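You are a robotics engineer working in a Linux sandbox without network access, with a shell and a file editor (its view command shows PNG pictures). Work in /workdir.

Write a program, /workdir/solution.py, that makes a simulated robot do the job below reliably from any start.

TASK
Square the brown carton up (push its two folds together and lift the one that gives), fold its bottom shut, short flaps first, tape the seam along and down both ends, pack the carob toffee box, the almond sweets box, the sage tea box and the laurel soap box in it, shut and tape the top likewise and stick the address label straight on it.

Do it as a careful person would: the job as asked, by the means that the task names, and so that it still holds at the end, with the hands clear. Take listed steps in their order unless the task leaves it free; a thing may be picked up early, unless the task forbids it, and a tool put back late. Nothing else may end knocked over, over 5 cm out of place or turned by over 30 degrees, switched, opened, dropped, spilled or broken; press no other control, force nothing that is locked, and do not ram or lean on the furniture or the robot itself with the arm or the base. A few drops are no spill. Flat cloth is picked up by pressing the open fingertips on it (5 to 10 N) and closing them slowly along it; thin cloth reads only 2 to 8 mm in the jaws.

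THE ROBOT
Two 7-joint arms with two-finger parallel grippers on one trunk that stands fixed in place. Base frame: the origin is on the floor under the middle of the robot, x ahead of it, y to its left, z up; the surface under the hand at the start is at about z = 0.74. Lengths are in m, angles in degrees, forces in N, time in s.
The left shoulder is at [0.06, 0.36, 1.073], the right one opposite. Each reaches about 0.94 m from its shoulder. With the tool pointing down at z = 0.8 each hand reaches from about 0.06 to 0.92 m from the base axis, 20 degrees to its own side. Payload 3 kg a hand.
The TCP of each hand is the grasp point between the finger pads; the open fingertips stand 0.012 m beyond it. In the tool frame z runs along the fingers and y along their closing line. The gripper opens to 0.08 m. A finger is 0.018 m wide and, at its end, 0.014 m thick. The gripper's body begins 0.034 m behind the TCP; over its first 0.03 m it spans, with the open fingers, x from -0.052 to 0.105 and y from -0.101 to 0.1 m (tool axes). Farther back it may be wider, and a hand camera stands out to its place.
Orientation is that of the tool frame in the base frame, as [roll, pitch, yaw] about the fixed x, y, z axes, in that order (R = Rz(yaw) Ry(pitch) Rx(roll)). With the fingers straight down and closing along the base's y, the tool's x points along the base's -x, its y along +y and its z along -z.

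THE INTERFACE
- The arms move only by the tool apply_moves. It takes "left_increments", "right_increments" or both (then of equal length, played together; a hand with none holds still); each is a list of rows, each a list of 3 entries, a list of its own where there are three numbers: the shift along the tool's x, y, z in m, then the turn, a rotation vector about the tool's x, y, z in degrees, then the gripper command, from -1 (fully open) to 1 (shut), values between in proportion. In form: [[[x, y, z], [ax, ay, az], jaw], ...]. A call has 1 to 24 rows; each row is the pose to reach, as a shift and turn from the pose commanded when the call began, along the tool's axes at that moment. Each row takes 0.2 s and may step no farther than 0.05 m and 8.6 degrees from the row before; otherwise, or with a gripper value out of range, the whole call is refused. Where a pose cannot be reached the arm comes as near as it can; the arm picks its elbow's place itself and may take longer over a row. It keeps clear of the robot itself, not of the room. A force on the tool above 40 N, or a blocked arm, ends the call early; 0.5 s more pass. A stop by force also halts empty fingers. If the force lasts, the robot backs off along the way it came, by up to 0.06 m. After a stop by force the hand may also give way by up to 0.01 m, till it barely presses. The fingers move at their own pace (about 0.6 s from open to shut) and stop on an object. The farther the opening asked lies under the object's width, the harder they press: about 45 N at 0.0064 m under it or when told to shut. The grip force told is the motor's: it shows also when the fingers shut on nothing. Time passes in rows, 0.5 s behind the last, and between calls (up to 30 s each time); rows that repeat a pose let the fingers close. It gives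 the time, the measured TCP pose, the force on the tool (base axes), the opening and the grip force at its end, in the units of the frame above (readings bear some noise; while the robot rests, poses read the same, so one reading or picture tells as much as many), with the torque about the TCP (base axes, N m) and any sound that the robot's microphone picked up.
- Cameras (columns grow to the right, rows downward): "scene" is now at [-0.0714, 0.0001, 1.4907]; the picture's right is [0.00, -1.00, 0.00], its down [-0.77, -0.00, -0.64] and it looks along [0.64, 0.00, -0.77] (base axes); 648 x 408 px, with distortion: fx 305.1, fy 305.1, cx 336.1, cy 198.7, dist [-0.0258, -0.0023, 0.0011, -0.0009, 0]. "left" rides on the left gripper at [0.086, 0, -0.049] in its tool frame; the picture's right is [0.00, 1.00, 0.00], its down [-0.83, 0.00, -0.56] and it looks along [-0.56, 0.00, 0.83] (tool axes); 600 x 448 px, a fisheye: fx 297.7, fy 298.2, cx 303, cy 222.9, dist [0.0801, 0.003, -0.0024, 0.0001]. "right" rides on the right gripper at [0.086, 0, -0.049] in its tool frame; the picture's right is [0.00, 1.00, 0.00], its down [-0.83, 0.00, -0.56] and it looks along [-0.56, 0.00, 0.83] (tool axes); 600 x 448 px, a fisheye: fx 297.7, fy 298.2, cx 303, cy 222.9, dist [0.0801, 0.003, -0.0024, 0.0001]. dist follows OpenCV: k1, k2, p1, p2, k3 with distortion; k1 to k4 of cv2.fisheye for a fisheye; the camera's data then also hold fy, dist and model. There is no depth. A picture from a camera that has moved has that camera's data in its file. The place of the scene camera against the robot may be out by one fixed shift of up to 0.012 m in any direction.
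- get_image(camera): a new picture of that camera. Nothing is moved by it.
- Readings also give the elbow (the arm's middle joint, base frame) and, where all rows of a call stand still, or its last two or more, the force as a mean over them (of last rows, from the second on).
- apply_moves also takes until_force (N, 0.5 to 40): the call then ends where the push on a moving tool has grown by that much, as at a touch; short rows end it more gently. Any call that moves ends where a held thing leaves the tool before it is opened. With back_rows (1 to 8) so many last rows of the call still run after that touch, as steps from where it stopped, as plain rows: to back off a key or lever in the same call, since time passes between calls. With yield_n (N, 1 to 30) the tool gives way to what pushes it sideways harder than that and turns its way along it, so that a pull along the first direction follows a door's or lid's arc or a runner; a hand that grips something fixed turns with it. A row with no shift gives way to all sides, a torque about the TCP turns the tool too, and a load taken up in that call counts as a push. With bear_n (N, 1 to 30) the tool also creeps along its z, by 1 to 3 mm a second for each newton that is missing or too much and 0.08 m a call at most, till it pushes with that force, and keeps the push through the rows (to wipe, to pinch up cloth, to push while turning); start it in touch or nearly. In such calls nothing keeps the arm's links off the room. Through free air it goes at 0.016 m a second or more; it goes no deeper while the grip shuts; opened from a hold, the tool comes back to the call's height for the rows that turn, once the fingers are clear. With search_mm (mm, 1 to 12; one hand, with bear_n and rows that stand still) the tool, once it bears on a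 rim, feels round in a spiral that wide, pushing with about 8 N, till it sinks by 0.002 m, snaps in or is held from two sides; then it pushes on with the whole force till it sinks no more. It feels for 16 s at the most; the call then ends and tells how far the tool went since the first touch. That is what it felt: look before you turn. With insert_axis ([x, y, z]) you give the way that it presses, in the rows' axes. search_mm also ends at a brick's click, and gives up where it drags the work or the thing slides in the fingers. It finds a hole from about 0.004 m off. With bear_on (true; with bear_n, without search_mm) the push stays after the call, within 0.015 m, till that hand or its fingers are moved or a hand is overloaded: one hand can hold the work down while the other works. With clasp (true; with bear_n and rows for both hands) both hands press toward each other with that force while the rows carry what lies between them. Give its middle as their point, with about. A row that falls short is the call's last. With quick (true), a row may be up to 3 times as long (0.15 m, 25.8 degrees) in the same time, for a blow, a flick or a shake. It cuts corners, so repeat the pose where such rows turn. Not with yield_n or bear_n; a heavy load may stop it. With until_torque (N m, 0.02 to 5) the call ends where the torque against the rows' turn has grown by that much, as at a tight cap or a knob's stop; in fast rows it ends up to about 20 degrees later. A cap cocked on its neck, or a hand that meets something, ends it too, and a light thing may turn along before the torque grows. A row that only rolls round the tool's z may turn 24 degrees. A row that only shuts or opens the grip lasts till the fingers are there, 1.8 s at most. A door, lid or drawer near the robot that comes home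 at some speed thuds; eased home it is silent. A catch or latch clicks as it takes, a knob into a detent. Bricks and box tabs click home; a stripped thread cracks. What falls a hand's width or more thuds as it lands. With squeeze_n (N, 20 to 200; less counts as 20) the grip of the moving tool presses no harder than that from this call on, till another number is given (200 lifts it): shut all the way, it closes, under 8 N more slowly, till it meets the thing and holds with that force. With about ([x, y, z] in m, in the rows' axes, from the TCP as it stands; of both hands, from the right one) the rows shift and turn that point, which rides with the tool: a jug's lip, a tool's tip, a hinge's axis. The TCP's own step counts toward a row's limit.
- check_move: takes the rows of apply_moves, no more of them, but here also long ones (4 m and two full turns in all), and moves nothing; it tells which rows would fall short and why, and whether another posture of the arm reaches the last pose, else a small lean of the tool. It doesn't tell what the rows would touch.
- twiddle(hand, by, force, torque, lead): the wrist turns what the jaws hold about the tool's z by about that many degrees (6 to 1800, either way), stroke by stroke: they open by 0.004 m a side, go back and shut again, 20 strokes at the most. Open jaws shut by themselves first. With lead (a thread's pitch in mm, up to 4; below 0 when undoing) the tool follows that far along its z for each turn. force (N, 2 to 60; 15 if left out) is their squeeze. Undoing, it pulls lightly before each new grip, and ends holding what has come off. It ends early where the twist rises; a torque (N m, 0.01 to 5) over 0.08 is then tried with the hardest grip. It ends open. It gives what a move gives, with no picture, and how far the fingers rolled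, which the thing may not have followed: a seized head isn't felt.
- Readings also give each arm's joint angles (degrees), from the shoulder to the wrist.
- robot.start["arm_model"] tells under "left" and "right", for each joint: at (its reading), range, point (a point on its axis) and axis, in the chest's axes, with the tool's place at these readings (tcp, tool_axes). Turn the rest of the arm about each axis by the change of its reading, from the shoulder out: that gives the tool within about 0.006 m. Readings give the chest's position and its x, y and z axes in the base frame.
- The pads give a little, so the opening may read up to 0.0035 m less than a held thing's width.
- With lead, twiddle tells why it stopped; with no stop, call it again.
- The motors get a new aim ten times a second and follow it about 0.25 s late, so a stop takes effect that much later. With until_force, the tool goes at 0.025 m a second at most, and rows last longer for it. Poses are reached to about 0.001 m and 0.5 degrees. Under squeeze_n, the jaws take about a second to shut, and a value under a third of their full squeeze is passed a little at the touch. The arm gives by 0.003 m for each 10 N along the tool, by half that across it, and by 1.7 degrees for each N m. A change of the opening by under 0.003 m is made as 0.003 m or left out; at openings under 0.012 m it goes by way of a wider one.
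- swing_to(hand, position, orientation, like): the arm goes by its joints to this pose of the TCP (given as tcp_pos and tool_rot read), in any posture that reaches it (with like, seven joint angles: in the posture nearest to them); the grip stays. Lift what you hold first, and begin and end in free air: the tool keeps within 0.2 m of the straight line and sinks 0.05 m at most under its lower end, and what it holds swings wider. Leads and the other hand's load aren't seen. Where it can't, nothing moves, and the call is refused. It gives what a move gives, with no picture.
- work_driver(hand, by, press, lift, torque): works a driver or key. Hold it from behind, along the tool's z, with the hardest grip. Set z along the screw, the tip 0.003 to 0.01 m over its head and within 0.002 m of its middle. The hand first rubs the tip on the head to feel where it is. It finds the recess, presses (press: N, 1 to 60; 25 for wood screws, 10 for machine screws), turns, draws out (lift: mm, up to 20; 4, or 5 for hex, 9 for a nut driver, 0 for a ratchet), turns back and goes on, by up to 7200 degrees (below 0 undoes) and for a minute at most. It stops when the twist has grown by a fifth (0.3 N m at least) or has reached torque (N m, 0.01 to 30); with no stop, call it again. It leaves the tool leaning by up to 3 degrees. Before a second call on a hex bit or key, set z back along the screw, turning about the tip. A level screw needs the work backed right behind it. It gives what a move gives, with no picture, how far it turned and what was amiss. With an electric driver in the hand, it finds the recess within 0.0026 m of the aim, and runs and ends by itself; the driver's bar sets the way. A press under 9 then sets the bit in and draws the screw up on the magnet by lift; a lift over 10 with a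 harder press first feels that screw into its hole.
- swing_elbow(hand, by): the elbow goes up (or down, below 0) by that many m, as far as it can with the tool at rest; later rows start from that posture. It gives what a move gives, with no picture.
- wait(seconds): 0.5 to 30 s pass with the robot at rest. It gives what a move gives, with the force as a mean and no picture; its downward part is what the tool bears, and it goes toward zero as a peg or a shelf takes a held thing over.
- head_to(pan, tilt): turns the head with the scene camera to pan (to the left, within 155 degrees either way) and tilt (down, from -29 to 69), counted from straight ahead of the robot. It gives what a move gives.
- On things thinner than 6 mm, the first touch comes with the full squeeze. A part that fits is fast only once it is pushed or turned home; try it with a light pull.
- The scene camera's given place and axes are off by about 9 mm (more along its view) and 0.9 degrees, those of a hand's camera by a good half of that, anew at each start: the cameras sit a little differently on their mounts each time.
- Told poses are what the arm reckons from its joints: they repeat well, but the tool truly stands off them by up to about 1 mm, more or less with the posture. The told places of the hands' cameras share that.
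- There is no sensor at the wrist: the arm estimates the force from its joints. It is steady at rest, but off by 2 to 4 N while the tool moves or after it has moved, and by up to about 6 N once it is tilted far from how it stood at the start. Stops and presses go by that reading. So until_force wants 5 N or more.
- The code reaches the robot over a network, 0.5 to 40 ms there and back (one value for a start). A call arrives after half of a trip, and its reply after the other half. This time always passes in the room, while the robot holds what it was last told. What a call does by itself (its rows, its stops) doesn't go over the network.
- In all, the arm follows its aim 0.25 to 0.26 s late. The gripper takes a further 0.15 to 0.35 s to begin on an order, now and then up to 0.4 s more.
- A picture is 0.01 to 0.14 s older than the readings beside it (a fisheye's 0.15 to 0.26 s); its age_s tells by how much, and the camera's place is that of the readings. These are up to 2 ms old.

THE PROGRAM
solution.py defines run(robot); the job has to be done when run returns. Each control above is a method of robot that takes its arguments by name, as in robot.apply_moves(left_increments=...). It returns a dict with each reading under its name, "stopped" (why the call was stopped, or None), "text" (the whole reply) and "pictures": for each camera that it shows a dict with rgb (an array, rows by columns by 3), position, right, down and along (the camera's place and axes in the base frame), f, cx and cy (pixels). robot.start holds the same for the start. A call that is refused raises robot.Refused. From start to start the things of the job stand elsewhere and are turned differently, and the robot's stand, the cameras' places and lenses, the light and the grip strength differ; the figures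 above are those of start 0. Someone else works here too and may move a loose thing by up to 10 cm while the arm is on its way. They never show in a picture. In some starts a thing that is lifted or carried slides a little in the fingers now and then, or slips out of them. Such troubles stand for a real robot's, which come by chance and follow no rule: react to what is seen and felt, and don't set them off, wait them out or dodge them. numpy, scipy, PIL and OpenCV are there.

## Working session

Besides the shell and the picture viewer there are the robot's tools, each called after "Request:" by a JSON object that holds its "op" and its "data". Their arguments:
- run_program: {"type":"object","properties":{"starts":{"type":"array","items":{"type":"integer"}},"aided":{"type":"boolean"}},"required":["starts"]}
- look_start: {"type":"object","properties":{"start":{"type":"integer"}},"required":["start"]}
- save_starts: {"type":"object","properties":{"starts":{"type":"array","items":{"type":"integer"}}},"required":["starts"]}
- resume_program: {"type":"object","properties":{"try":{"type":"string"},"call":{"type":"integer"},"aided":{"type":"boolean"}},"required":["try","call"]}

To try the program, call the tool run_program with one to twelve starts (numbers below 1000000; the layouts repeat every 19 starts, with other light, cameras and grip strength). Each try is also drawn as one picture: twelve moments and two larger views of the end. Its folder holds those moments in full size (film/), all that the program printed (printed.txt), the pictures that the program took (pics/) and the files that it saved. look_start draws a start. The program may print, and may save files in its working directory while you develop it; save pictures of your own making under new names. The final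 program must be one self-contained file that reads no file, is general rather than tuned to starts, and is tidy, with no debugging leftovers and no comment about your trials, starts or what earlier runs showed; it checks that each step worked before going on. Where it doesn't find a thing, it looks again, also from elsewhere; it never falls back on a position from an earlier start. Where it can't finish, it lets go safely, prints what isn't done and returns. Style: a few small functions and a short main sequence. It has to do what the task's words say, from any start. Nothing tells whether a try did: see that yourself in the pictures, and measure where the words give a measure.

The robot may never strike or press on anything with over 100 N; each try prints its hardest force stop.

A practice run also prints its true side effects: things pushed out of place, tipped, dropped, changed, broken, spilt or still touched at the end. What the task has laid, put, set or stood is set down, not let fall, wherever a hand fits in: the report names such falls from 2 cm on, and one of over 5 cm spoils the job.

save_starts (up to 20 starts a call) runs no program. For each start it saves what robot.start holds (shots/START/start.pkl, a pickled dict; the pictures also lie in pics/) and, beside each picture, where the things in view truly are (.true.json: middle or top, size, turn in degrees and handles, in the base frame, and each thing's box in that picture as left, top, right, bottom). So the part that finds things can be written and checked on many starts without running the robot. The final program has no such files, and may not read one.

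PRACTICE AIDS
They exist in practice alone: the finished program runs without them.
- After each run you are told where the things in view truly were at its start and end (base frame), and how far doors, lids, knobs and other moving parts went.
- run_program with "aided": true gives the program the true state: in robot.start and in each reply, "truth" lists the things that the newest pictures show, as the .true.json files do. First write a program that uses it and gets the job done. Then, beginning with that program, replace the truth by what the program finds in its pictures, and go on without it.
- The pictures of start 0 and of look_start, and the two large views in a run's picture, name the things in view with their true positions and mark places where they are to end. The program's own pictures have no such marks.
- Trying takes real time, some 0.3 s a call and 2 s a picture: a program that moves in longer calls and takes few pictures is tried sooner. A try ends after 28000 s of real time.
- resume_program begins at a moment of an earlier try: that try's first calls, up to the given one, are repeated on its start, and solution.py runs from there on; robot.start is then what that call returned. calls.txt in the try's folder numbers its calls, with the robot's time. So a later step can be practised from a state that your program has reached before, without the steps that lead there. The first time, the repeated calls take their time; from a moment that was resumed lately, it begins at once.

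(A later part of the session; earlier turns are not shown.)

```bash
cd /workdir && sed -n 1,400p src/job.py
```

```text
CARRY = 0.97
BOTTOM_UP, TOP_UP = partial(standing, ON_FLAPS, 0), partial(standing, ON_BOTTOM, 90)
UPRIGHT, SPLAYED, CREASED = (90, 0, 0, 0, 0), (90, -48, 0, -48, 0), (90, -46, 30, -46, 30)
HALF_SHUT, FOLDED, SHUT = (90, -46, 55, -46, 55), (90, 44, 86, 44, 86), (90, 90, 90, 90, 90)


def set_down(scene, steps, jaw, height, force):
    """Lowers what a hand holds till it stands, and lets go of it."""
    arms, hand = scene.arms, scene.holder
    arms.play(steps[:-1])
    arms.glide(hand, CREEP, steps[-1][hand], until_force=force)
    scene.hold()
    arms.play(releasing(hand, arms.aimed[hand], jaw, height))
    arms.settle()


def put_on_table(scene):
    """Puts the held box or tape gun at its place."""
    name, hand = scene.held, scene.holder
    scene.places[name] = scene.homes[name]
    grips = box_grips(scene.places[name]) if name in BOXES else [scene.places[name] @ GRIP]
    courses = [lowering(hand, hovering(grip, -0.001), CARRY) for grip in grips]
    set_down(scene, courses[scene.arms.ready(*courses)], 0.078 if name in BOXES else 0.05, 0.9, 10)
    scene.find(name, scene.view(hand))


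def let_go(scene):
    """After a mishap the hands back off and put down what they still hold."""
    scene.arms.back_off(scene.holder)
    if scene.held in scene.homes and scene.arms.width(scene.holder) < 0.012:
        scene.hold()
    if scene.held in scene.homes:
        put_on_table(scene)
    scene.arms.withdraw()


def insist(step, scene, *given):
    """Makes a step, and makes it again after a mishap."""
    for tries in range(4):
        try:
            if tries:
                let_go(scene)
            return step(scene, *given)
        except (Failed, ArithmeticError, LookupError, ValueError, cv2.error) as trouble:
            print(trouble)
    raise GivenUp


def finish(scene):
    try:
        insist(let_go, scene)
    except GivenUp:
        print("The hands could not be cleared.")


def nudge_box(scene, name):
    def courses():
        return [nudging(hand, scene.places[name], BOXES[name], *push) for hand in HANDS]

    push = choose_nudge(scene.arms, scene.table, name, scene.places[name])
    chosen = scene.at_thing(name, courses)
    scene.arms.play(courses()[chosen])
    scene.arms.settle()
    scene.find(name, scene.view(HANDS[chosen]))


def free_box(scene, name):
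    """Pushes a box away from whatever leaves the hand no room to take it, or slides the open carton away from the box."""
    arms = scene.arms
    for _ in range(4):
        if grip_room(blocks_without(arms, name), scene.places[name]) > 0.008:
            return
        arms.withdraw()
        if scene.shape is TOP_UP and grip_room(arms.blocks["carton"], scene.places[name]) <= 0.008:
            slide_carton(scene, choose_aside(arms, scene.table, scene.carton, scene.places[name]))
        else:
            nudge_box(scene, name)


def take_box(scene, name, goal):
    """Picks a box up with a hand that can bring it to a goal, if possible without a change of posture."""
    def picking(hand, k):
        grip = box_grips(scene.places[name])[k]
        return grasping(hand, grip, 0.078) + lifting(hand, grip, CARRY)

    def easy(ways):
        return [(hand, k, rest) for hand, k, rest in ways
                if hand in handy(arms, scene.places[name]) and arms.plan(picking(hand, k) + rest, [name, "carton"])[0] > 0]

    arms = scene.arms
    if name not in arms.blocks:
        scene.find(name)
    free_box(scene, name)
    ways = easy([(hand, k, lowering(hand, goal, CARRY)) for hand in HANDS for k in (0, 1)])
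    if not ways:
        arms.withdraw()
        ways = [(hand, k, []) for hand in HANDS if arms.plan(lowering(hand, goal, CARRY), [name, "carton"], -0.1)[0] > 0 for k in (0, 1)]
        ways = easy(ways) or ways
    check(ways, f"no hand can bring the {name} to its place")
    hand, k, _ = ways[scene.at_thing(name, lambda: [picking(hand, k) + rest for hand, k, rest in ways])]
    arms.play(picking(hand, k)[:-2], squeeze_n=20)
    check(abs(arms.width(hand) - BOXES[name][1]) < 0.006, f"the {name} is not in the hand")
    scene.hold(name, hand)
    scene.homes[name] = scene.places[name]
    arms.play(picking(hand, k)[-2:])


def park_box(scene, name, needed):
    arms = scene.arms
    spots = parking_spots(arms, scene.table, name, needed, scene.bench)
    hands = sorted(HANDS, key=lambda hand: hand not in handy(arms, scene.places[name]))
    options = [(hand, B) for hand in hands for B in [B for B in spots if hand in handy(arms, B)][:20]]
    spot = next((B for hand, B in options if arms.plan(lowering(hand, box_grips(B)[1], CARRY), [name])[0] > 0), None)
    check(spot is not None, f"there is no room for the {name}")
    take_box(scene, name, box_grips(spot)[1])
    scene.homes[name] = spot
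    put_on_table(scene)


def clear_boxes(scene, steps):
    """Parks the boxes that stand where the carton or the hands are to go."""
    blocks, needed = scene.arms.blocks, np.vstack([scene.needed, low_down(swept(steps)) - [0, 0, 0, 0.008]])
    for name in sorted(set(BOXES) & set(blocks), key=lambda name: -grip_room(blocks_without(scene.arms, name), scene.places[name])):
        if clearance(needed, blocks[name]) < 0.012:
            insist(park_box, scene, name, needed)


def work(scene, courses, *states, goal=None, play=Arms.play):
    """Goes through one of some courses on the carton, then looks whether it is in one of the states that this leads to or as it was."""
    clear_boxes(scene, courses()[0])
    steps = scene.at_carton(courses)
    before = scene.shape, scene.angles
    scene.expect(scene.carton, before, *states)
    play(scene.arms, steps)
    scene.arms.settle()
    scene.expect(scene.carton if goal is None else goal, *states, before)
    scene.look()


def look_around(scene):
    scene.survey()
    scene.calibrate()
    scene.survey()


def choose_places(scene):
    """The weaker the jaws, the farther the tape gun has to lean over to press on the last wall without prying them open."""
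    arms = scene.arms
    arms.play(way("right", EASY, arms.aimed["right"], jaw=0), squeeze_n=200)
    arms.settle()
    lean = np.interp(arms.reading["right_gripper_force"], [16, 22], [78, 56])
    scene.bench, scene.lean = choose_bench(arms, scene.table, scene.places, lean)


def lay_out(scene):
    """Makes room, and drags the flat carton to where both hands can work on it."""
    arms = scene.arms
    goal, route = choose_opening(arms, scene.table, scene.carton, scene.bench), []
    for _ in range(7):
        if len(route) < 2 or not close(scene.carton, route[0], 0.03, 10):
            route = [scene.carton] if close(scene.carton, goal, 0.012, 4) else choose_route(arms, scene.table, scene.carton, goal)
            scene.needed = needed_room(route, scene.bench)
        if len(route) == 1:
            return
        route = route[1:]
        work(scene, lambda: drags(scene.carton, route[0]), (lying, [2]), goal=route[0])
    raise Failed("the carton does not follow the hands")


def roll(arms, steps):
    """Rolls the carton over, with the hands as much closer together as it takes to feel a firm hold."""
    def squeeze():
        return (arms.force("right") - arms.force("left")) @ line / 2

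    line = unit(steps[3]["right"][:3, 3] - steps[3]["left"][:3, 3])
    arms.play(steps[:3])
    rest = squeeze()
    arms.play(steps[3:4])
    closer = np.clip((13 + rest - squeeze()) / 4000, 0, 0.004) * line
    arms.play([{**step, "left": shifted(step["left"], closer), "right": shifted(step["right"], -closer)} for step in steps[3:]])


def rim(scene):
    return at_level(scene.carton, BOTTOM_RIM if scene.shape is BOTTOM_UP else TOP_RIM)


def slide_carton(scene, goal):
    """Slides the open carton to a place and pulls it square."""
    for _ in range(4):
        if close(scene.carton, goal, 0.012, 4) and abs(scene.angles[0] - 90) < 5:
            return
        work(scene, lambda: [both(carrying, rim(scene), at_level(goal, rim(scene)[2, 3]), scene.angles[0])],
             (scene.shape, (90, *scene.angles[1:])), goal=goal, play=partial(Arms.play, squeeze_n=20))
    raise Failed("the carton does not follow the hands")


def shove_back(scene):
    """Slides the carton back to its place if it was moved after its flaps were folded."""
    for _ in range(3):
        if not close(scene.carton, scene.bench, 0.025, 8):
            height = rim(scene)[2, 3] - 0.012
            work(scene, lambda: [both(shoving, at_level(scene.carton, height), at_level(scene.bench, height))],
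                 (scene.shape, scene.angles), goal=scene.bench, play=roll)


def square_up(scene):
    """Opens the flat carton into a tube and stands that bottom up."""
    def stroke():
        angle = scene.angles[0]
        if angle < 15:
            return lambda: [opening(scene.carton)], [(lying, [24]), (lying, [50])], Arms.play
        if angle < 63:
            return lambda: [overbending(scene.carton, scene.angles[0])], [(lying, [76]), (lying, [50])], Arms.play
        return lambda: standing_up(scene.carton, scene.angles[0]), [(BOTTOM_UP, UPRIGHT)], roll

    for _ in range(7):
        if scene.shape is BOTTOM_UP:
            return slide_carton(scene, scene.bench)
        courses, states, play = stroke()
        if any(scene.arms.plan(steps, ("carton", *BOXES), -0.1)[0] > 0 for steps in courses()):
            work(scene, courses, *states, play=play)
        else:
            scene.arms.withdraw()
            lay_out(scene)
    raise Failed("the carton does not stay square")


def turn_over(scene):
    for _ in range(5):
        if scene.shape is TOP_UP:
            return slide_carton(scene, scene.bench)
        quarter = int(scene.shape is on_end)
        state, goal = [((on_end, ()), scene.bench @ pose(-0.035 * X)), ((TOP_UP, UPRIGHT), scene.bench)][quarter]
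        work(scene, lambda: turning_over(scene.carton, scene.bench, quarter), state, goal=goal, play=roll)
    raise Failed("the carton does not turn over")


def splay(scene):
    work(scene, lambda: [both(splaying, rim(scene))], (scene.shape, SPLAYED))
    check(max(scene.angles[1::2]) < -30, "the long flaps do not stay out of the way")


def fold_short_flaps(scene):
    if scene.shape is BOTTOM_UP:
        work(scene, lambda: [both(creasing, rim(scene))], (scene.shape, CREASED))
    work(scene, lambda: [both(short_folding, rim(scene), 0.014 if scene.shape is BOTTOM_UP else 0.003)], (scene.shape, HALF_SHUT))
    check(min(scene.angles[2::2]) > 35 and abs(scene.angles[0] - 90) < 8, "the short flaps do not stay folded")


def fold_long_flaps(scene):
    work(scene, lambda: [long_folding(rim(scene), 96 if scene.shape is BOTTOM_UP else 91)], (scene.shape, FOLDED))
    check(min(scene.angles[1::2]) > 25, "the long flaps do not stay folded")


class Strip:
    """Leads the tape gun over the carton and feels with its roller where the walls and the top really are."""

    def __init__(self, arms, C, lean):
        self.arms, self.C, self.lean, self.grip, self.rest = arms, C, lean, GRIP, None

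    def play(self, *stages):
        for stage in stages:
            self.arms.play(taping(self.C, self.lean, self.grip)[stage])

    def roller(self):
        return placed(self.arms.aimed["right"] @ np.linalg.inv(self.grip), ROLLER)

    def senses(self):
        return np.r_[self.arms.force("right") / 1.5, np.array(self.arms.reading["right_torque"]) / 0.12, self.arms.width("right")]

    def push(self, normal):
        """The push on the roller, from force and torque; weak jaws that give way to it count as more of it."""
        normal, change = self.C[:3, :3] @ normal, self.senses() - self.rest
        each = np.r_[normal / 1.5, np.cross(self.roller() - self.arms.aimed["right"][:3, 3], normal) / 0.12]
        return change[:6] @ each / (each @ each) + 4000 * change[6]

    def feel(self, step, done, place):
        """Steps on till something is felt, and takes the roller to be at a place along that way then."""
        for _ in range(20):
            if done():
                axis = np.abs(unit(step))
                self.C = self.C @ pose(axis * (placed(np.linalg.inv(self.C), self.roller()) - place))
                return
            self.arms.play(way("right", CREEP, shifted(self.arms.aimed["right"], self.C[:3, :3] @ step)))
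        raise Failed("the tape gun does not meet the carton")

    def press(self, normal, stage):
        """Presses the roller on an end and rolls along that, then presses harder till tape is heard to come off the roll."""
        self.rest = self.senses()
        self.feel(-0.002 * normal, lambda: self.push(normal) > 6.5, 0.11 * normal)
        self.arms.heard = ""
        self.play(stage)
        if "rip" not in self.arms.heard:
            self.feel(-0.002 * normal, lambda: "rip" in self.arms.heard or self.push(normal) > 12, 0.11 * normal)
        return "rip" in self.arms.heard

    def lay(self):
        height = self.C[2, 3]
        self.play("near", "before")
        check(self.press(-X, "up"), "the tape does not stick")
        self.play("rim")
        self.feel(0.004 * Z, lambda: self.push(-X) < 3.5, 0.008)
        self.play("onto")
        self.feel(0.003 * Z, lambda: self.push(-X) < 4.5, 0.021)
        self.rest = self.senses()
        self.feel(-0.0015 * Z, lambda: self.push(Z) > 6, 0.0115)
        longer = self.C[2, 3] - height
        self.C, self.grip = hovering(self.C, -longer), pose(-longer * X) @ self.grip
        self.play("start", "along", "over")
        down = self.press(X, "down")
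        self.play("cut", "away")
        check(down, "the tape does not go down the end")

    def leave(self):
        """Takes the gun off the carton, outward first if it is beside that."""
        s, _, h = placed(np.linalg.inv(self.C), self.roller())
        out = shifted(self.arms.aimed["right"], 0.03 * np.sign(s) * (abs(s) > LONG) * self.C[:3, 0])
        if h < 0.08:
            self.arms.glide("right", SLOW, out, hovering(out, 0.1 - h))


def take_gun(scene):
    arms = scene.arms
    if "tape gun" not in arms.blocks:
        scene.find("tape gun")
    scene.at_thing("tape gun", lambda: [taking_gun(scene.places["tape gun"])])
    steps = taking_gun(scene.places["tape gun"])
    arms.play(steps[:-2], squeeze_n=200)
    check(0.018 < arms.width("right") < 0.026, "the tape gun is not in the hand")
    scene.hold("tape gun", "right", handle_distances(scene.view("right")))
    scene.homes.setdefault("tape gun", scene.places["tape gun"])
    arms.play(steps[-2:])
    scene.look_at_grip()


def tape(scene):
    shove_back(scene)
    take_gun(scene)
    scene.at_carton(lambda: [sum(taping(rim(scene), scene.lean).values(), [])])
    strip = Strip(scene.arms, rim(scene), scene.lean)
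    try:
        strip.lay()
    finally:
        strip.leave()
    scene.expect(scene.carton, (scene.shape, SHUT), (scene.shape, FOLDED))
    scene.arms.settle()
    scene.look()
    scene.seek("tape on the seam", partial(find_strip, C=rim(scene)), scene.view("scene"))
    scene.expect(scene.carton, (scene.shape, SHUT))


def return_gun(scene):
    if not scene.held:
        scene.find("tape gun")
        if close(scene.places["tape gun"], scene.homes["tape gun"], 0.045, 25):
            return
        take_gun(scene)
    put_on_table(scene)


def stow_gun(scene):
    """The tape gun is not needed again, so the job goes on even if it cannot be put back."""
    try:
        insist(return_gun, scene)
    except GivenUp:
        print("Not done: return gun")
        let_go(scene)


def pack_box(scene, name, end, under):
    def course():
        goal = at_level(scene.carton, max(0.8, TABLE + 0.01 + under + BOXES[name][2])) @ pose([end * 0.043, 0, 0], aim(-Z, -end * X))
        return lowering(scene.holder or "left", goal, CARRY)

    if name not in scene.arms.blocks:
        scene.find(name)
    if (np.abs(placed(np.linalg.inv(scene.carton), scene.places[name][:3, 3])[:2]) < [LONG, WIDE]).all():
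        return scene.arms.blocks.pop(name)
    take_box(scene, name, course()[-1]["left"])
    set_down(scene, scene.at_carton(lambda: [course()]), 0.062, CARRY, 25)


def pack(scene):
    scene.arms.withdraw()
    scene.needed, stacks = scene.needed[:0], {1: 0, -1: 0}
    for name, end in zip(BOXES, (1, 1, -1, -1)):
        insist(pack_box, scene, name, end, stacks[end])
        stacks[end] += BOXES[name][2]


def recentre(scene):
    if not close(scene.carton, scene.bench, 0.025, 8):
        slide_carton(scene, scene.bench)


def take_label(scene):
    arms = scene.arms
    grips = [grip for grip in LABEL_GRIPS if any(arms.plan(sticking(F, grip), ["carton"])[0] > 0 for F in label_spots(scene.carton))]
```

View /workdir/runs/094_start65/film.png

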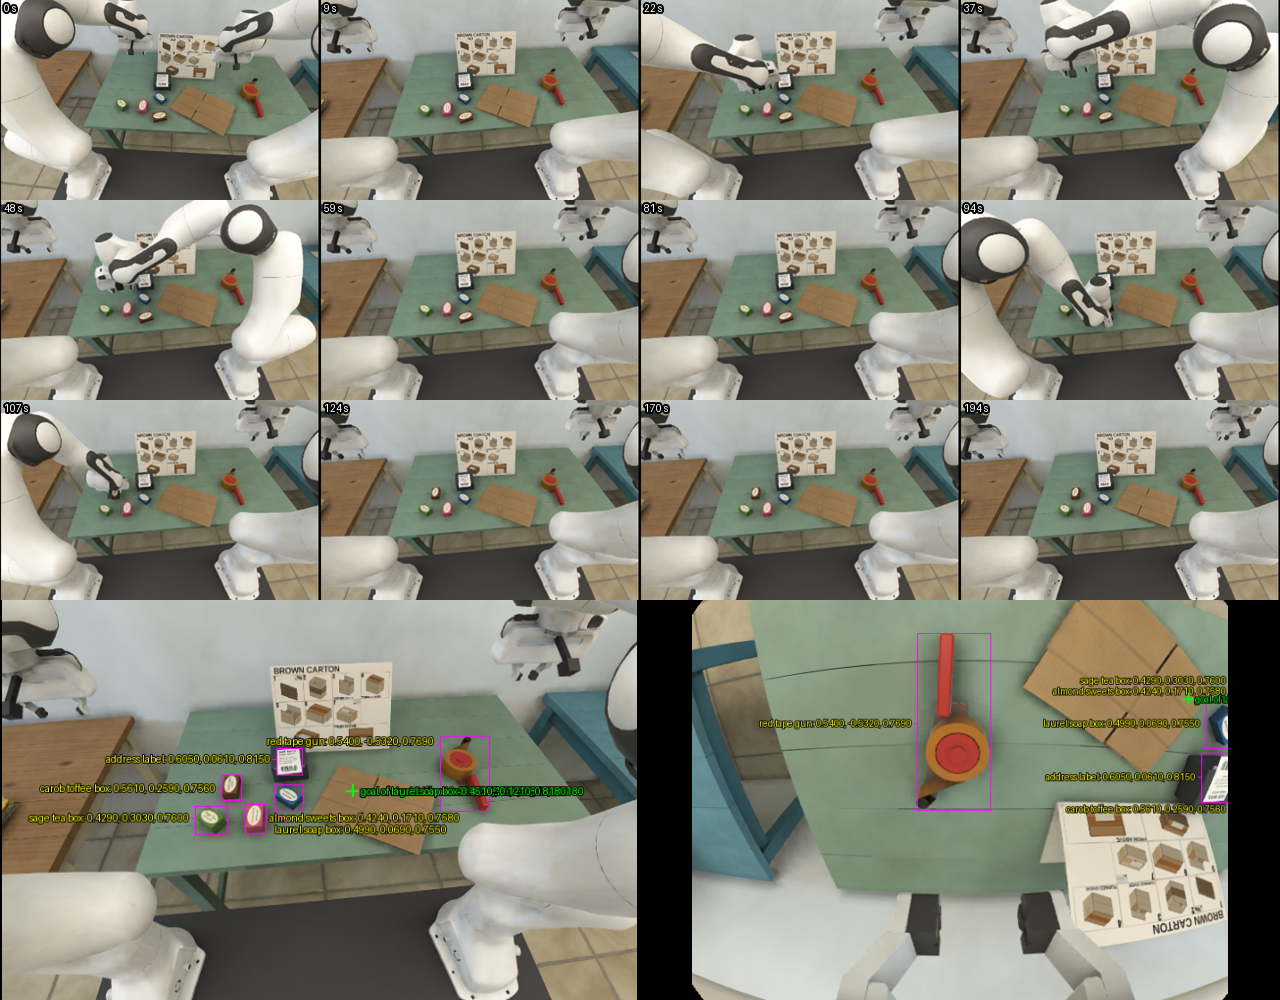

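```bash
cd /workdir && cat src/layout.py
```

```text
def blocks_of(name, T):
    """Blocks (pose and half sizes) that wrap a thing."""
    if name in BOXES:
        parts = [([0, 0, -BOXES[name][2] / 2], np.array(BOXES[name]) / 2)]
    elif name == "label":
        parts = [([0.026, 0, -0.0375], [0.06, 0.06, 0.0375]), ([0, 0, 0], [0.057, 0.038, 0.001])]
    elif name == "tape gun":
        parts = [([0.037, 0.009, 0], [0.05, 0.05, 0.029]), ([0.115, -0.035, 0], [0.04, 0.027, 0.029]), ([-0.08, -0.017, 0], [0.06, 0.012, 0.018])]
    else:
        return [(T @ pose([0.068, 0, 0.133], turn(Y, 27)), np.array([0.003, 0.21, 0.15]))]
    return [(T @ pose(middle), np.array(half)) for middle, half in parts]


def block_around(F, solids):
    corners = placed(np.linalg.inv(F), solids.reshape(-1, 3))
    return F @ pose((corners.max(0) + corners.min(0)) / 2), np.ptp(corners, axis=0) / 2


def thinned(balls):
    return balls[np.unique(np.round(balls / 0.015), axis=0, return_index=True)[1]]


def swept(steps, load=HAND_BALLS):
    """Balls that wrap the hands and wrists all along a course; the load is the right hand's."""
    balls = []
    for hand in HANDS:
        path = [step[hand] for step in steps if hand in step]
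        poses = np.array([T for A, B in zip(path[:1] + path, path) for T in leg(A, B, 1 + int(gap(A, B)[0] / 0.02))]).reshape(-1, 4, 4)
        balls.append(carried(np.vstack([WRIST_BALLS, load if hand == "right" else HAND_BALLS]), poses[:, :3, 3], poses[:, :3, :3]).reshape(-1, 4))
    return thinned(np.vstack(balls))


def crust(shapes):
    """Small balls all over the panels of some shapes of the carton."""
    solids = np.concatenate(shapes)
    shares = np.stack(np.meshgrid(np.linspace(0, 1, 9), [0.5], np.linspace(0, 1, 4)), -1).reshape(-1, 3)
    points = (solids[:, :1] + shares @ (solids[:, [4, 2, 1]] - solids[:, :1])).reshape(-1, 3)
    return thinned(np.column_stack([points, np.full(len(points), 0.004)]))


def moved(balls, F):
    return np.column_stack([placed(F, balls[:, :3]), balls[:, 3]])


def standing_up(F, square=80):
    middle = F @ pose(0.075 * np.cos(np.radians(square)) * X)
    return [both(rolling_over, at_level(middle, 0.81), at_level(F, ON_FLAPS + 0.002), 0.104, lean) for lean in (20, 10, 35)]


def turning_over(C, W, quarter):
    """Courses for the first or second quarter of turning the carton over, which take it from one frame to another."""
    hold, lever, edge = [([0.05, 0, ON_FLAPS - 0.005], [0.152, 0, 0.117], 0.087), ([0.032, 0, ON_END + 0.04], [0.081, 0, 0.144], 0.104)][quarter]
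    return [both(tipping, at_level(C, 0) @ pose(hold), W @ pose(edge * X), lever, lean) for lean in (45, 35, 55)]


def opening_courses(F, W):
    return [opening(F), overbending(F, 24), standing_up(F)[0], both(carrying, at_level(F, BOTTOM_RIM), at_level(W, BOTTOM_RIM))]


def closing_courses(W):
    rims = [at_level(W, z) for z in (BOTTOM_RIM, TOP_RIM)]
    return [turning_over(W, W, 0)[0], turning_over(W @ pose(-0.035 * X), W, 1)[0]] + [steps for C in rims for steps in (both(splaying, C), both(short_folding, C, 0.014), long_folding(C))] + [both(creasing, rims[0])]


def taping_courses(W, lean):
    return [sum(taping(at_level(W, z), lean).values(), []) for z in (BOTTOM_RIM, TOP_RIM)]


def opening_zone():
    """The room that hands and carton take up while it is squared up and stood on end, about its lowest wall."""
    F = level(0, 0, TABLE, 0)
    shapes = [lying(0, 0, 0, a) for a in range(2, 135, 12)] + [panels(pose(0.88 * Z, turn(X, a)), 90) for a in range(0, 91, 15)]
    return np.vstack([crust(shapes + [panels(pose(ON_FLAPS * Z), 90)]), swept(sum(opening_courses(F, F)[:3], []))])


def closing_zone():
    """The room that hands and carton take up while it is shut, turned over and packed, about its middle."""
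    W = level(0, 0, TABLE, 0)
    shapes = [panels(pose(z * Z), 90, (a, 0, a, 0), lower) for z, lower in ((ON_FLAPS, 0), (ON_BOTTOM, 90)) for a in (-100, -50)]
    shapes += [panels(pose([s, 0, z], turn(Y, a)), 90, (90,) * 4) for s, z, a in ((0.02, 0.9, -45), (-0.035, ON_END, -90), (-0.02, 0.87, -135))]
    return np.vstack([crust(shapes), *map(swept, closing_courses(W))])


def taping_zone(lean):
    return np.vstack([swept(steps, gun_balls()) for steps in taping_courses(level(0, 0, TABLE, 0), lean)])


def flat_zone(route):
    """The room that the flat carton takes up along a route."""
    poses = route[:1] + [F for A, B in zip(route, route[1:]) for F in leg(A, B, 6)]
    rim = np.array([[x, y, 0.008, 0.004] for x in np.linspace(-0.1, 0.25, 15) for y in np.linspace(-0.12, 0.12, 11) if abs(y) > 0.11 or abs(x - 0.075) > 0.17])
    return np.array([moved(rim, F) for F in poses])


def room_for(zone, F, blocks):
    """The least distance between some blocks and a zone that is given about a frame on the table."""
    back = np.linalg.inv(at_level(F, 0))
    return float(clearance(zone, [(back @ place, half) for place, half in blocks]))


def footing(table, F, length, width):
    """How far the corners of a rectangle about a frame are inside the table's edge."""
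    return min(inside(table, p) for p in placed(F, (CORNERS[::2] - 0.5) * [length, width, 0]))


def first_workable(options, worth, works, what):
    """The best of some options that passes a costly test."""
    ranked = sorted(((worth(option), k) for k, option in enumerate(options)), reverse=True)
    for value, k in ranked[:40]:
        if works(options[k]):
            return options[k]
    raise Failed(f"there is no room to {what}")


def reachable(arms, courses, load=HAND_BALLS):
    """Whether the arms could follow all of some courses once the boxes are out of the way."""
    before, arms.links["right"].load = arms.links["right"].load, load
    able = all(arms.plan(steps, ("carton", *BOXES), 0.1)[0] > 0 for steps in courses)
    arms.links["right"].load = before
    return able


def fixtures(arms):
    return blocks_without(arms, "carton", *BOXES)


def blocks_without(arms, *names):
    return [block for name, blocks in arms.blocks.items() if name not in names for block in blocks]


def choose_bench(arms, table, places, wanted):
    """Where on the table the carton is shut, packed and labelled, and how much of the wanted lean the tape gun can have there."""
    zone, fixed = closing_zone(), fixtures(arms)
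    zones = {lean: taping_zone(lean) for lean in np.linspace(wanted, 56, 1 + int(np.ceil((wanted - 56) / 8)))}
    visits = [swept(peeling(places["label"], LABEL_GRIPS[0])), swept(taking_gun(places["tape gun"]))]

    def worth(option):
        W, lean, room = option
        x, y = W[:2, 3]
        awkward = 0.1 * abs(x - 0.46) + 0.3 * max(0, 0.4 - x) + 0.03 * abs(y + 0.17) + 0.3 * max(0, abs(y + 0.17) - 0.08)
        return min(room, room_for(zones[lean], W, fixed + [arms.links["right"].column])) - awkward - 4e-4 * abs(bearing(W[:, 0]) + 145 + 280 * (x - 0.46)) + 0.002 * lean

    def room_at(W):
        carton = [(hovering(W, 0.06), np.array([LONG, WIDE, 0.06]))]
        return min(0.03, room_for(zone, W, fixed), footing(table, W, 0.2, 0.15) + 0.01, *(clearance(balls, carton) for balls in visits))

    def works(option):
        W, lean, _ = option
        return (reachable(arms, closing_courses(W)) and reachable(arms, taping_courses(W, lean), gun_balls())
                and any(reachable(arms, [sticking(F, grip)]) for F in label_spots(W) for grip in LABEL_GRIPS))

    benches = [level(x, y, TABLE, 211 - 280 * (x - 0.46) + askew) for x in np.arange(0.32, 0.53, 0.02) for y in np.arange(-0.3, 0, 0.02) for askew in (-6, 0, 6, 12)]
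    options = [(W, lean, room) for W, room in zip(benches, map(room_at, benches)) for lean in zones]
    return first_workable(options, worth, works, "shut the carton")[:2]


def choose_opening(arms, table, flat, bench):
    """Where the carton is squared up: where it lies, if that will do."""
    zone, fixed = opening_zone(), fixtures(arms)

    def worth(F):
        x, y = F[:2, 3]
        cramped = 0.1 * max(0, 0.46 - x) + 0.3 * max(0, 0.41 - x) + 0.2 * max(0, y + 0.1) + 3e-4 * abs(bearing(F[:, 0]) + 85)
        room = min(0.018, room_for(zone, F, fixed), footing(table, F, 0.2, 0.15) + 0.01)
        return room - cramped - 0.02 * gap(F, bench)[0] - 0.02 * gap(F, flat)[0] + 0.004 * (F is flat)

    options = [flat] + [level(x, y, TABLE, yaw) for x in np.arange(0.32, 0.57, 0.02) for y in np.arange(-0.34, 0, 0.015) for yaw in (-78, -85, -92)]
    return first_workable(options, worth, lambda F: reachable(arms, opening_courses(F, bench)), "square the carton up")


def drags(F, G):
    return [both(dragging, F, G, askew) for askew in (0, 25, -25)]


def choose_route(arms, table, flat, goal):
    """The poses through which the flat carton is dragged to a goal."""
    fixed = fixtures(arms)

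    def through(*stops):
        return [flat] + [F for A, B in zip(stops, stops[1:]) for F in leg(A, B, 1 + int(gap(A, B)[1] / 65))]

    def worth(route):
        room = np.minimum(clearance(flat_zone(route), fixed), 0.02)
        borne = min(0.1, *(inside(table, placed(F, 0.075 * X)) for F in route[1:]))
        return room[2:].min() + room.mean() + borne - sum(0.004 + 0.03 * gap(A, B)[0] for A, B in zip(route, route[1:]))

    def works(route):
        return all(any(reachable(arms, [steps]) for steps in drags(F, G)) for F, G in zip(route, route[1:]))

    aside = [(x, y, 0) for x in np.arange(-0.12, 0.13, 0.03) for y in np.arange(-0.12, 0.13, 0.03)]
    vias = [shifted(blend(flat, goal, share), shift) for share in (0, 0.33, 0.67, 1) for shift in aside]
    return first_workable([through(flat, goal)] + [through(flat, via, goal) for via in vias], worth, works, "drag the carton")


def low_down(balls):
    return balls[balls[:, 2] - balls[:, 3] < TABLE + 0.06]


def needed_room(route, bench):
    """Balls over the part of the table that has to be free of boxes."""
    slide = [panels(at_level(F, ON_FLAPS), 90) for F in leg(route[-1], bench, 5)]
    strokes = [swept(steps) for F, G in zip(route, route[1:]) for steps in drags(F, G)]
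    return low_down(np.vstack([moved(opening_zone(), at_level(route[-1], 0)), moved(closing_zone(), at_level(bench, 0)), crust(slide), *strokes, *flat_zone(route)[1:]]))


def handy(arms, B):
    """The hands whose shoulder is neither too near a place nor too far from it."""
    return [h for h in HANDS if 0.37 < np.hypot(*(B[:2, 3] - arms.links[h].points[1, :2])) < 0.78]


def parking_spots(arms, table, name, needed, bench):
    """Free places for a box, with room for the fingers around it, the handiest first."""
    others, hands = blocks_without(arms, name), np.array([[0, 0, 0, 0.08], [0, 0.08, 0.07, 0.05], [0, -0.08, 0.07, 0.05]])
    spots = [level(x, y, TABLE + BOXES[name][2], 0) for x in np.arange(0.2, 0.8, 0.02) for y in np.arange(-0.1, 0.6, 0.02)]
    spots = [B for B in spots if inside(table, B[:2, 3]) > 0.06 and clearance(needed, blocks_of(name, B)) > 0.03]
    return sorted((B for B in spots if clearance(moved(hands, B), others) > 0.01), key=lambda B: gap(B, shifted(bench, 0.4 * Y))[0])


def grip_room(others, B):
    """How much room the hand has to take a box from above."""
    return max(float(clearance(swept(grasping("left", G, 0.078)), others)) for G in box_grips(B))


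def choose_nudge(arms, table, name, B):
    """The push that frees a box that stands too near something."""
    others = blocks_without(arms, name)
    body = crust([[(CORNERS[:, [0, 2, 1]] - [0.5, 0.5, 1]) * BOXES[name]]])

    def end(side, distance, *_):
        return B @ pose(distance * turn(Z, 90 * side)[:, 0])

    def worth(push):
        passing = [clearance(moved(body, F), others) for F in leg(B, end(*push), 3)] + [clearance(swept(nudging("left", B, BOXES[name], *push)), others)]
        return min(0.02, grip_room(others, end(*push))) + 2 * min(0.01, *passing) + min(0.04, inside(table, end(*push)[:2, 3])) - 0.05 * push[1]

    def works(push):
        return any(reachable(arms, [nudging(hand, B, BOXES[name], *push)]) for hand in HANDS)

    pushes = product(range(4), (0.03, 0.055, 0.08), (0, 25, -25), (1, -1))
    return first_workable([push for push in pushes if grip_room(others, end(*push)) > grip_room(others, B) + 0.005], worth, works, f"push the {name} free")


def choose_aside(arms, table, C, B):
    """Where the open carton leaves the hand room to take a box that has fallen next to it."""
    (place, half), others = arms.blocks["carton"][0], blocks_without(arms, "carton")
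    body = crust([panels(pose(ON_BOTTOM * Z), 90, lower=90)])

    def worth(W):
        passing = min(room_for(body, F, others) for F in leg(C, W, 3))
        room = grip_room([(W @ np.linalg.inv(C) @ place, half)], B)
        return min(0.015, room) + 2 * min(0.005, passing) + min(0, footing(table, W, 0.2, 0.15)) - 0.05 * gap(C, W)[0]

    options = [shifted(C, r * turn(Z, a)[:, 0]) for r in (0.04, 0.07, 0.1, 0.13) for a in range(0, 360, 20)]
    return first_workable(options, worth, lambda W: reachable(arms, [both(carrying, at_level(C, TOP_RIM), at_level(W, TOP_RIM))]), "move the carton aside")
```

```bash
cd /workdir && cat src/scene.py && grep -n "def nudging" -A22 src/strokes.py && grep -n "def box_grips" -A32 src/strokes.py
```

```text
HOME = both(lambda hand: way(hand, FAST, pose([0.48, -SIDE[hand] * 0.46, 1.16], aim(-Z, -X))))
AHEAD = (-5, 52)
SPREAD = [0.03, 0.03, 8, 10, 15, 15, 15, 15]


def alike(T, other):
    """Of a level pose and the same turned half round, the one that is more like another."""
    return T if T[:3, 0] @ other[:3, 0] > 0 else T @ level(0, 0, 0, 180)


class Scene:
    """What the cameras have shown of the table and the things on it."""

    def __init__(self, arms):
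        self.arms, self.places, self.homes, self.gaze = arms, {}, {}, None
        self.mounts = {camera: np.eye(4) for camera in CAMERAS}
        self.table = self.bench = self.lean = self.needed = self.carton = self.states = self.shape = self.angles = None
        self.held = self.holder = self.grip = None

    def view(self, camera, gaze=AHEAD):
        robot = self.arms.robot
        if camera == "scene" and gaze != self.gaze:
            robot.head_to(pan=gaze[0], tilt=gaze[1])
            robot.wait(seconds=0.5)
            self.gaze = gaze
        return View(robot.get_image(camera=camera)["pictures"][camera], camera, self.mounts[camera])

    def views_around(self):
        """Views of the table, each from somewhere else."""
        yield self.view("scene")
        self.arms.ready(HOME)
        for gaze in (AHEAD, (20, 50), (-30, 50), (-5, 65)):
            yield self.view("scene", gaze)
        for hand, x, y in (("left", 0.42, 0.15), ("left", 0.62, 0.2), ("right", 0.45, -0.2), ("right", 0.45, -0.5)):
            steps = way(hand, FAST, pose([x, y, 1.1], aim(-Z, -X)))
            if self.arms.plan(steps)[0] > 0:
                self.arms.ready(steps)
                yield self.view(hand)

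    def seek(self, name, finder, *views):
        for view in chain(views, self.views_around()):
            found = finder(view)
            if found is not None:
                return found
        raise Failed(f"the {name} is nowhere to be seen")

    def note(self, name, T):
        self.places[name] = alike(T, self.places.get(name, T)) if name in BOXES else T
        self.arms.blocks[name] = blocks_of(name, T)

    def find(self, name, *views):
        self.note(name, self.seek(name, FINDERS[name], *views))

    def survey(self):
        self.arms.ready(HOME)
        view = self.view("scene")
        self.table = self.seek("table", find_table, view)
        leaflet = find_leaflet(view, self.table)
        if leaflet is not None:
            self.note("leaflet", leaflet)
        for name in FINDERS:
            self.find(name, view)
        self.expect(self.seek("carton", lambda view: find_flat([view]), view), (lying, [2]))

    def calibrate(self):
        """Each hand looks at the boxes from four sides."""
        middle, views = np.mean([self.places[name][:3, 3] for name in BOXES], 0), [self.view("scene")]
        for hand in HANDS:
            inward = bearing(self.arms.links[hand].points[1] - middle)
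            for roll, height in ((45, 1.06), (-15, 0.94), (-75, 1.06), (-135, 0.94), (-45, 1.0)):
                steps = way(hand, FAST, pose([*middle[:2], height], aim(-Z, turn(Z, inward - SIDE[hand] * roll)[:, 0])))
                if self.arms.plan(steps)[0] > 0:
                    self.arms.ready(steps)
                    views.append(self.view(hand))
            self.arms.ready(HOME)
        self.mounts = camera_mounts(views, self.places)

    def expect(self, F, *states):
        """Takes note of where the carton is and of the states (shape and angles) that it may be in, the likeliest first."""
        self.carton, self.states, (self.shape, self.angles) = at_level(F, TABLE), states, states[0]
        self.arms.blocks["carton"] = [block_around(F, shape(*F[:2, 3], bearing(F[:, 0]), *angles)) for shape, angles in states]

    def best_fit(self, views, places):
        fits = [(shape, *fit_carton(views, shape, np.r_[place, angles], SPREAD[:3 + len(angles)]), 0.04 * (k > 0))
                for place in places for k, (shape, angles) in enumerate(self.states)]
        return max(fits, key=lambda found: found[2] - found[3])[:3]

    def carton_view(self, camera):
        """A view without the bits of outline that belong to other things or to the table's edge."""
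        view = self.view(camera)
        others = np.array([placed(place, (2 * CORNERS - 1) * half) for place, half in blocks_without(self.arms, "carton")])
        on_table = np.array([inside(self.table, point) > 0.02 for point in view.at_height(view.card, TABLE)], bool)
        view.card = view.card[on_table & (silhouette_misses(others, view.pose, view.card) > 4)]
        return view

    def look(self):
        """Measures the carton with all cameras; it, or a box, may have been moved."""
        place = np.r_[self.carton[:2, 3], bearing(self.carton[:, 0])]
        for _ in range(2):
            views = [self.carton_view(camera) for camera in CAMERAS if (camera, self.held) != ("right", "tape gun")]
            for name in set(BOXES) & set(self.arms.blocks):
                B = find_box(views[-1], name)
                if B is not None and not close(B, self.places[name], 0.025, 360):
                    self.note(name, B)
            shape, values, share = self.best_fit(views, [place])
            if share < 0.6:
                middle = np.median(views[-1].at_height(views[-1].card, TABLE + 0.06), 0)[:2] if len(views[-1].card) else place[:2]
                places = [place + [x, y, 0] for x in (-0.07, 0, 0.07) for y in (-0.07, 0, 0.07)] + [[*middle, place[2] + yaw] for yaw in range(-75, 90, 25)]
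                rough = self.best_fit(views[-1:], places)[1]
                shape, values, share = self.best_fit(views, [rough[:3]])
            if share >= 0.6:
                return self.expect(level(*values[:2], TABLE, values[2]), (shape, values[3:]))
            self.arms.withdraw()
        raise Failed("the carton does not look as it should")

    def hold(self, name=None, hand=None, grip=None):
        """Takes note of what a hand holds and of how it holds that, or of the hands' being empty."""
        self.held, self.holder, self.grip = name, hand, grip
        self.arms.blocks.pop(name, None)
        self.arms.links["right"].load, self.arms.top_pace = (gun_balls(), EASY) if name == "tape gun" else (HAND_BALLS, FAST)

    def look_at_grip(self):
        if self.held == "tape gun":
            check(np.allclose(handle_distances(self.view("right")), self.grip, 0.05, 0.0045), "the tape gun has slid in the hand")
        elif self.held == "address label":
            grip = find_label_grip(self.view("right"), self.arms.at("left"), self.grip)
            if grip is not None:
                self.grip = grip
                return
            L = find_label(self.view("scene"))
            if L is not None and close(L, self.places["label"], 0.04, 20):
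                self.hold()
                raise Failed("the label has stayed on its feeder")

    def approach(self, courses, touched, look):
        """Takes the hands to the start of a course and looks from there; tells which course it is."""
        for tries in range(4):
            if tries > 1:
                self.arms.withdraw(tries - 2)
            chosen = self.arms.ready(*courses(), touched=touched)
            look(starts(courses()[chosen]))
            if self.arms.poised(courses()[chosen], touched):
                return chosen
        raise Failed(f"the hands do not get to the {touched[0]}")

    def at_carton(self, courses):
        chosen = self.approach(courses, ["carton"], lambda hands: (self.look_at_grip(), self.look()))
        return courses()[chosen]

    def at_thing(self, name, courses):
        return self.approach(courses, [name, "carton"], lambda hands: self.find(name, *map(self.view, hands)))
38:def nudging(hand, B, size, side, distance, lean, facing):
39-    """The fingertips go down beside a box and push it away from that side."""
40-    def tips(s, back=0):
41-        return leaning(B @ level(0, 0, 0, 90 * side), [s - size[side % 2] / 2 - FINGER, 0, -0.012], facing * X, facing * lean) @ pose(-back * Z)
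42-
43-    return (way(hand, FAST, tips(-0.012, 0.11), jaw=0.02) + way(hand, EASY, tips(-0.012, 0.035)) + way(hand, 0.005, tips(-0.012), wary=True)
44-            + way(hand, SLOW, tips(distance), tips(distance - 0.012)) + way(hand, EASY, tips(distance - 0.012, 0.11)))
45-
46-
47-def lifting(hand, T, height):
48-    return way(hand, 0.01, hovering(T, 0.04)) + way(hand, BRISK, hovering(T, height - T[2, 3]))
49-
50-
51-def lowering(hand, T, height):
52-    return way(hand, BRISK, hovering(T, height - T[2, 3]), hovering(T, 0.04)) + way(hand, CREEP, T)
53-
54-
55-def releasing(hand, T, jaw, height):
56-    return way(hand, EASY, T, jaw=jaw) + way(hand, 0.012, hovering(T, 0.05)) + way(hand, BRISK, hovering(T, height - T[2, 3]))
57-
58-
59-def dragging(hand, F, G, askew=0):
60-    """Fingertips press on the flat carton and take it from one pose to another."""
34:def box_grips(B):
35-    return [B @ pose(0.001 * Z, aim(-Z, sign * X)) for sign in (1, -1)]
36-
37-
38-def nudging(hand, B, size, side, distance, lean, facing):
39-    """The fingertips go down beside a box and push it away from that side."""
40-    def tips(s, back=0):
41-        return leaning(B @ level(0, 0, 0, 90 * side), [s - size[side % 2] / 2 - FINGER, 0, -0.012], facing * X, facing * lean) @ pose(-back * Z)
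42-
43-    return (way(hand, FAST, tips(-0.012, 0.11), jaw=0.02) + way(hand, EASY, tips(-0.012, 0.035)) + way(hand, 0.005, tips(-0.012), wary=True)
44-            + way(hand, SLOW, tips(distance), tips(distance - 0.012)) + way(hand, EASY, tips(distance - 0.012, 0.11)))
45-
46-
47-def lifting(hand, T, height):
48-    return way(hand, 0.01, hovering(T, 0.04)) + way(hand, BRISK, hovering(T, height - T[2, 3]))
49-
50-
51-def lowering(hand, T, height):
52-    return way(hand, BRISK, hovering(T, height - T[2, 3]), hovering(T, 0.04)) + way(hand, CREEP, T)
53-
54-
55-def releasing(hand, T, jaw, height):
56-    return way(hand, EASY, T, jaw=jaw) + way(hand, 0.012, hovering(T, 0.05)) + way(hand, BRISK, hovering(T, height - T[2, 3]))
57-
58-
59-def dragging(hand, F, G, askew=0):
60-    """Fingertips press on the flat carton and take it from one pose to another."""
61-    middle = placed(F, 0.075 * X)
62-    across = level(*middle, askew - 90 - bearing((np.linalg.inv(F) @ G)[:, 0]) / 2)
63-    held = leaning(across, [SIDE[hand] * 0.08, 0, 0.007], SIDE[hand] * X, 5)
64-    track = [T @ np.linalg.inv(F) @ held for T in leg(F, G, 4)]
65-    return (way(hand, FAST, hovering(held, 0.16), jaw=0.03) + way(hand, EASY, hovering(held, 0.03)) + way(hand, CREEP, held)
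66-            + way(hand, 0.012, *track) + way(hand, EASY, hovering(track[-1], 0.03)) + way(hand, FAST, hovering(track[-1], 0.16)))
```

View /workdir/runs/094_start69/film.png

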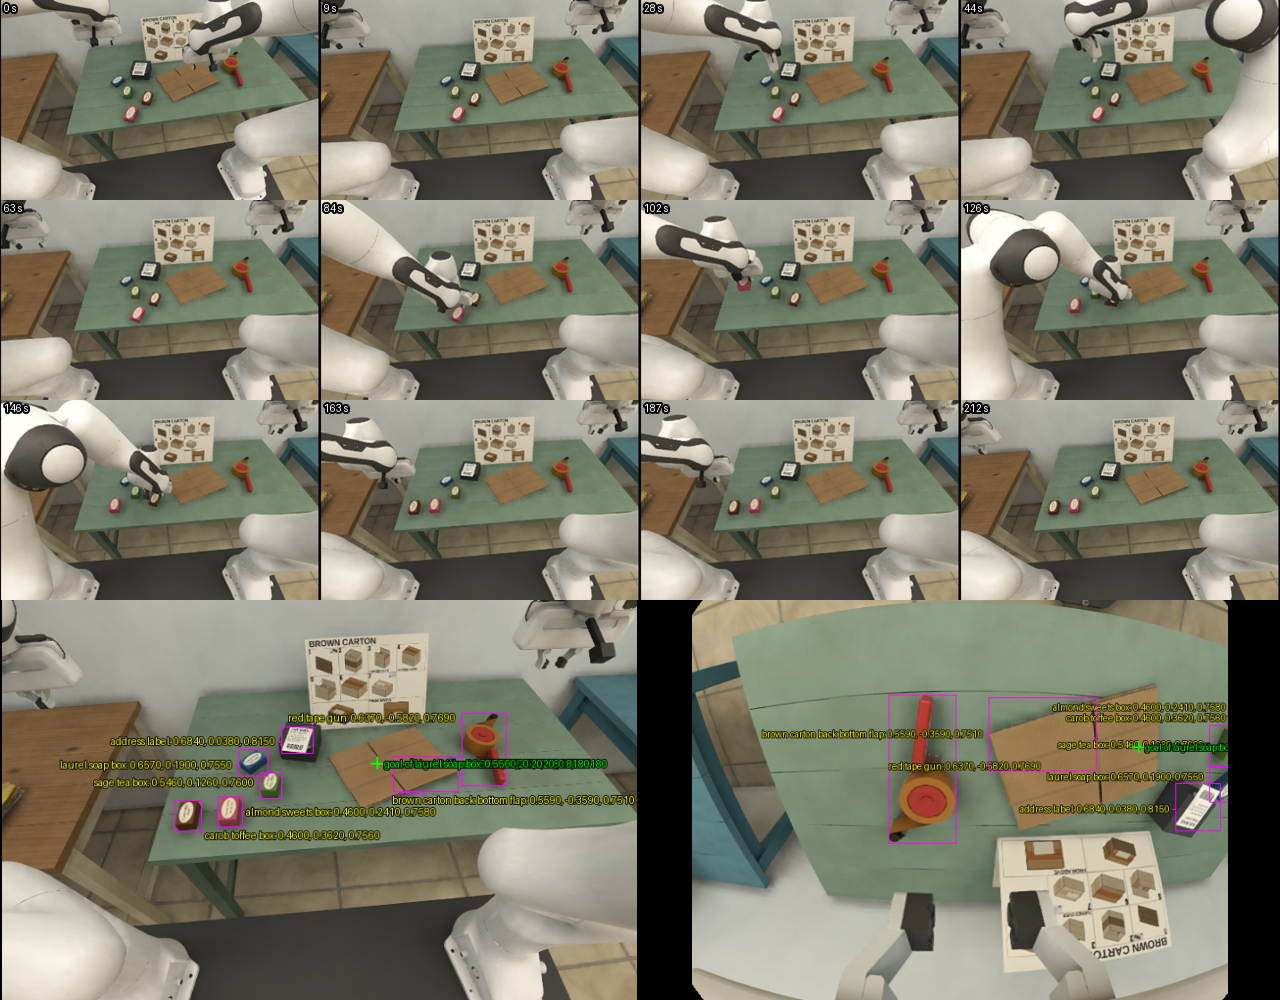

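```bash
cd /workdir && ls runs/094_start69 runs/094_start69/pics | head -40; tail -62 runs/094_start69/calls.txt | cut -c1-260
```

```text
runs/094_start69:
calls.txt
film
film.png
pics
printed.txt
solution.py

runs/094_start69/pics:
000_left.json
000_left.png
000_right.json
000_right.png
000_scene.json
000_scene.png
008_scene.json
008_scene.png
009_scene.json
009_scene.png
012_left.json
012_left.png
016_left.json
016_left.png
019_left.json
019_left.png
023_left.json
023_left.png
027_left.json
027_left.png
034_right.json
034_right.png
037_right.json
037_right.png
041_right.json
041_right.png
044_right.json
044_right.png
048_right.json
048_right.png
057_scene.json
68 111.8 s wait
69 111.9 s get_image
70 118.2 s apply_moves
71 119.2 s wait
72 119.2 s get_image
73 120.1 s apply_moves
74 121.2 s apply_moves
75 124.0 s apply_moves
76 125.9 s apply_moves
77 127.6 s apply_moves
78 130.1 s apply_moves
79 131.6 s apply_moves
80 132.7 s wait
81 137.2 s apply_moves
82 138.4 s apply_moves
83 138.6 s get_image
84 143.4 s apply_moves
85 144.4 s wait
86 144.4 s get_image
87 145.3 s apply_moves
88 146.4 s apply_moves
89 149.2 s apply_moves
90 151.1 s apply_moves
91 152.6 s apply_moves
92 154.5 s apply_moves
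93 157.1 s apply_moves
94 158.2 s wait
95 159.6 s apply_moves
96 162.1 s apply_moves
97 163.2 s apply_moves
98 164.2 s wait
99 167.3 s apply_moves
100 168.3 s apply_moves
101 168.5 s get_image
102 171.2 s apply_moves
103 172.3 s wait
104 172.3 s get_image
105 173.9 s apply_moves
106 175.0 s apply_moves
107 177.7 s apply_moves
108 179.9 s apply_moves
109 181.4 s apply_moves
110 182.8 s apply_moves
111 185.3 s apply_moves
112 186.4 s apply_moves
113 187.4 s wait
114 189.8 s apply_moves
115 190.7 s apply_moves
116 190.9 s get_image
117 194.0 s apply_moves
118 195.1 s wait
119 195.1 s get_image
120 195.9 s apply_moves
121 197.2 s apply_moves
122 199.9 s apply_moves
123 201.8 s apply_moves
124 203.2 s apply_moves
125 205.8 s apply_moves
126 206.9 s apply_moves
127 207.9 s wait
128 210.7 s apply_moves
129 211.6 s apply_moves
```

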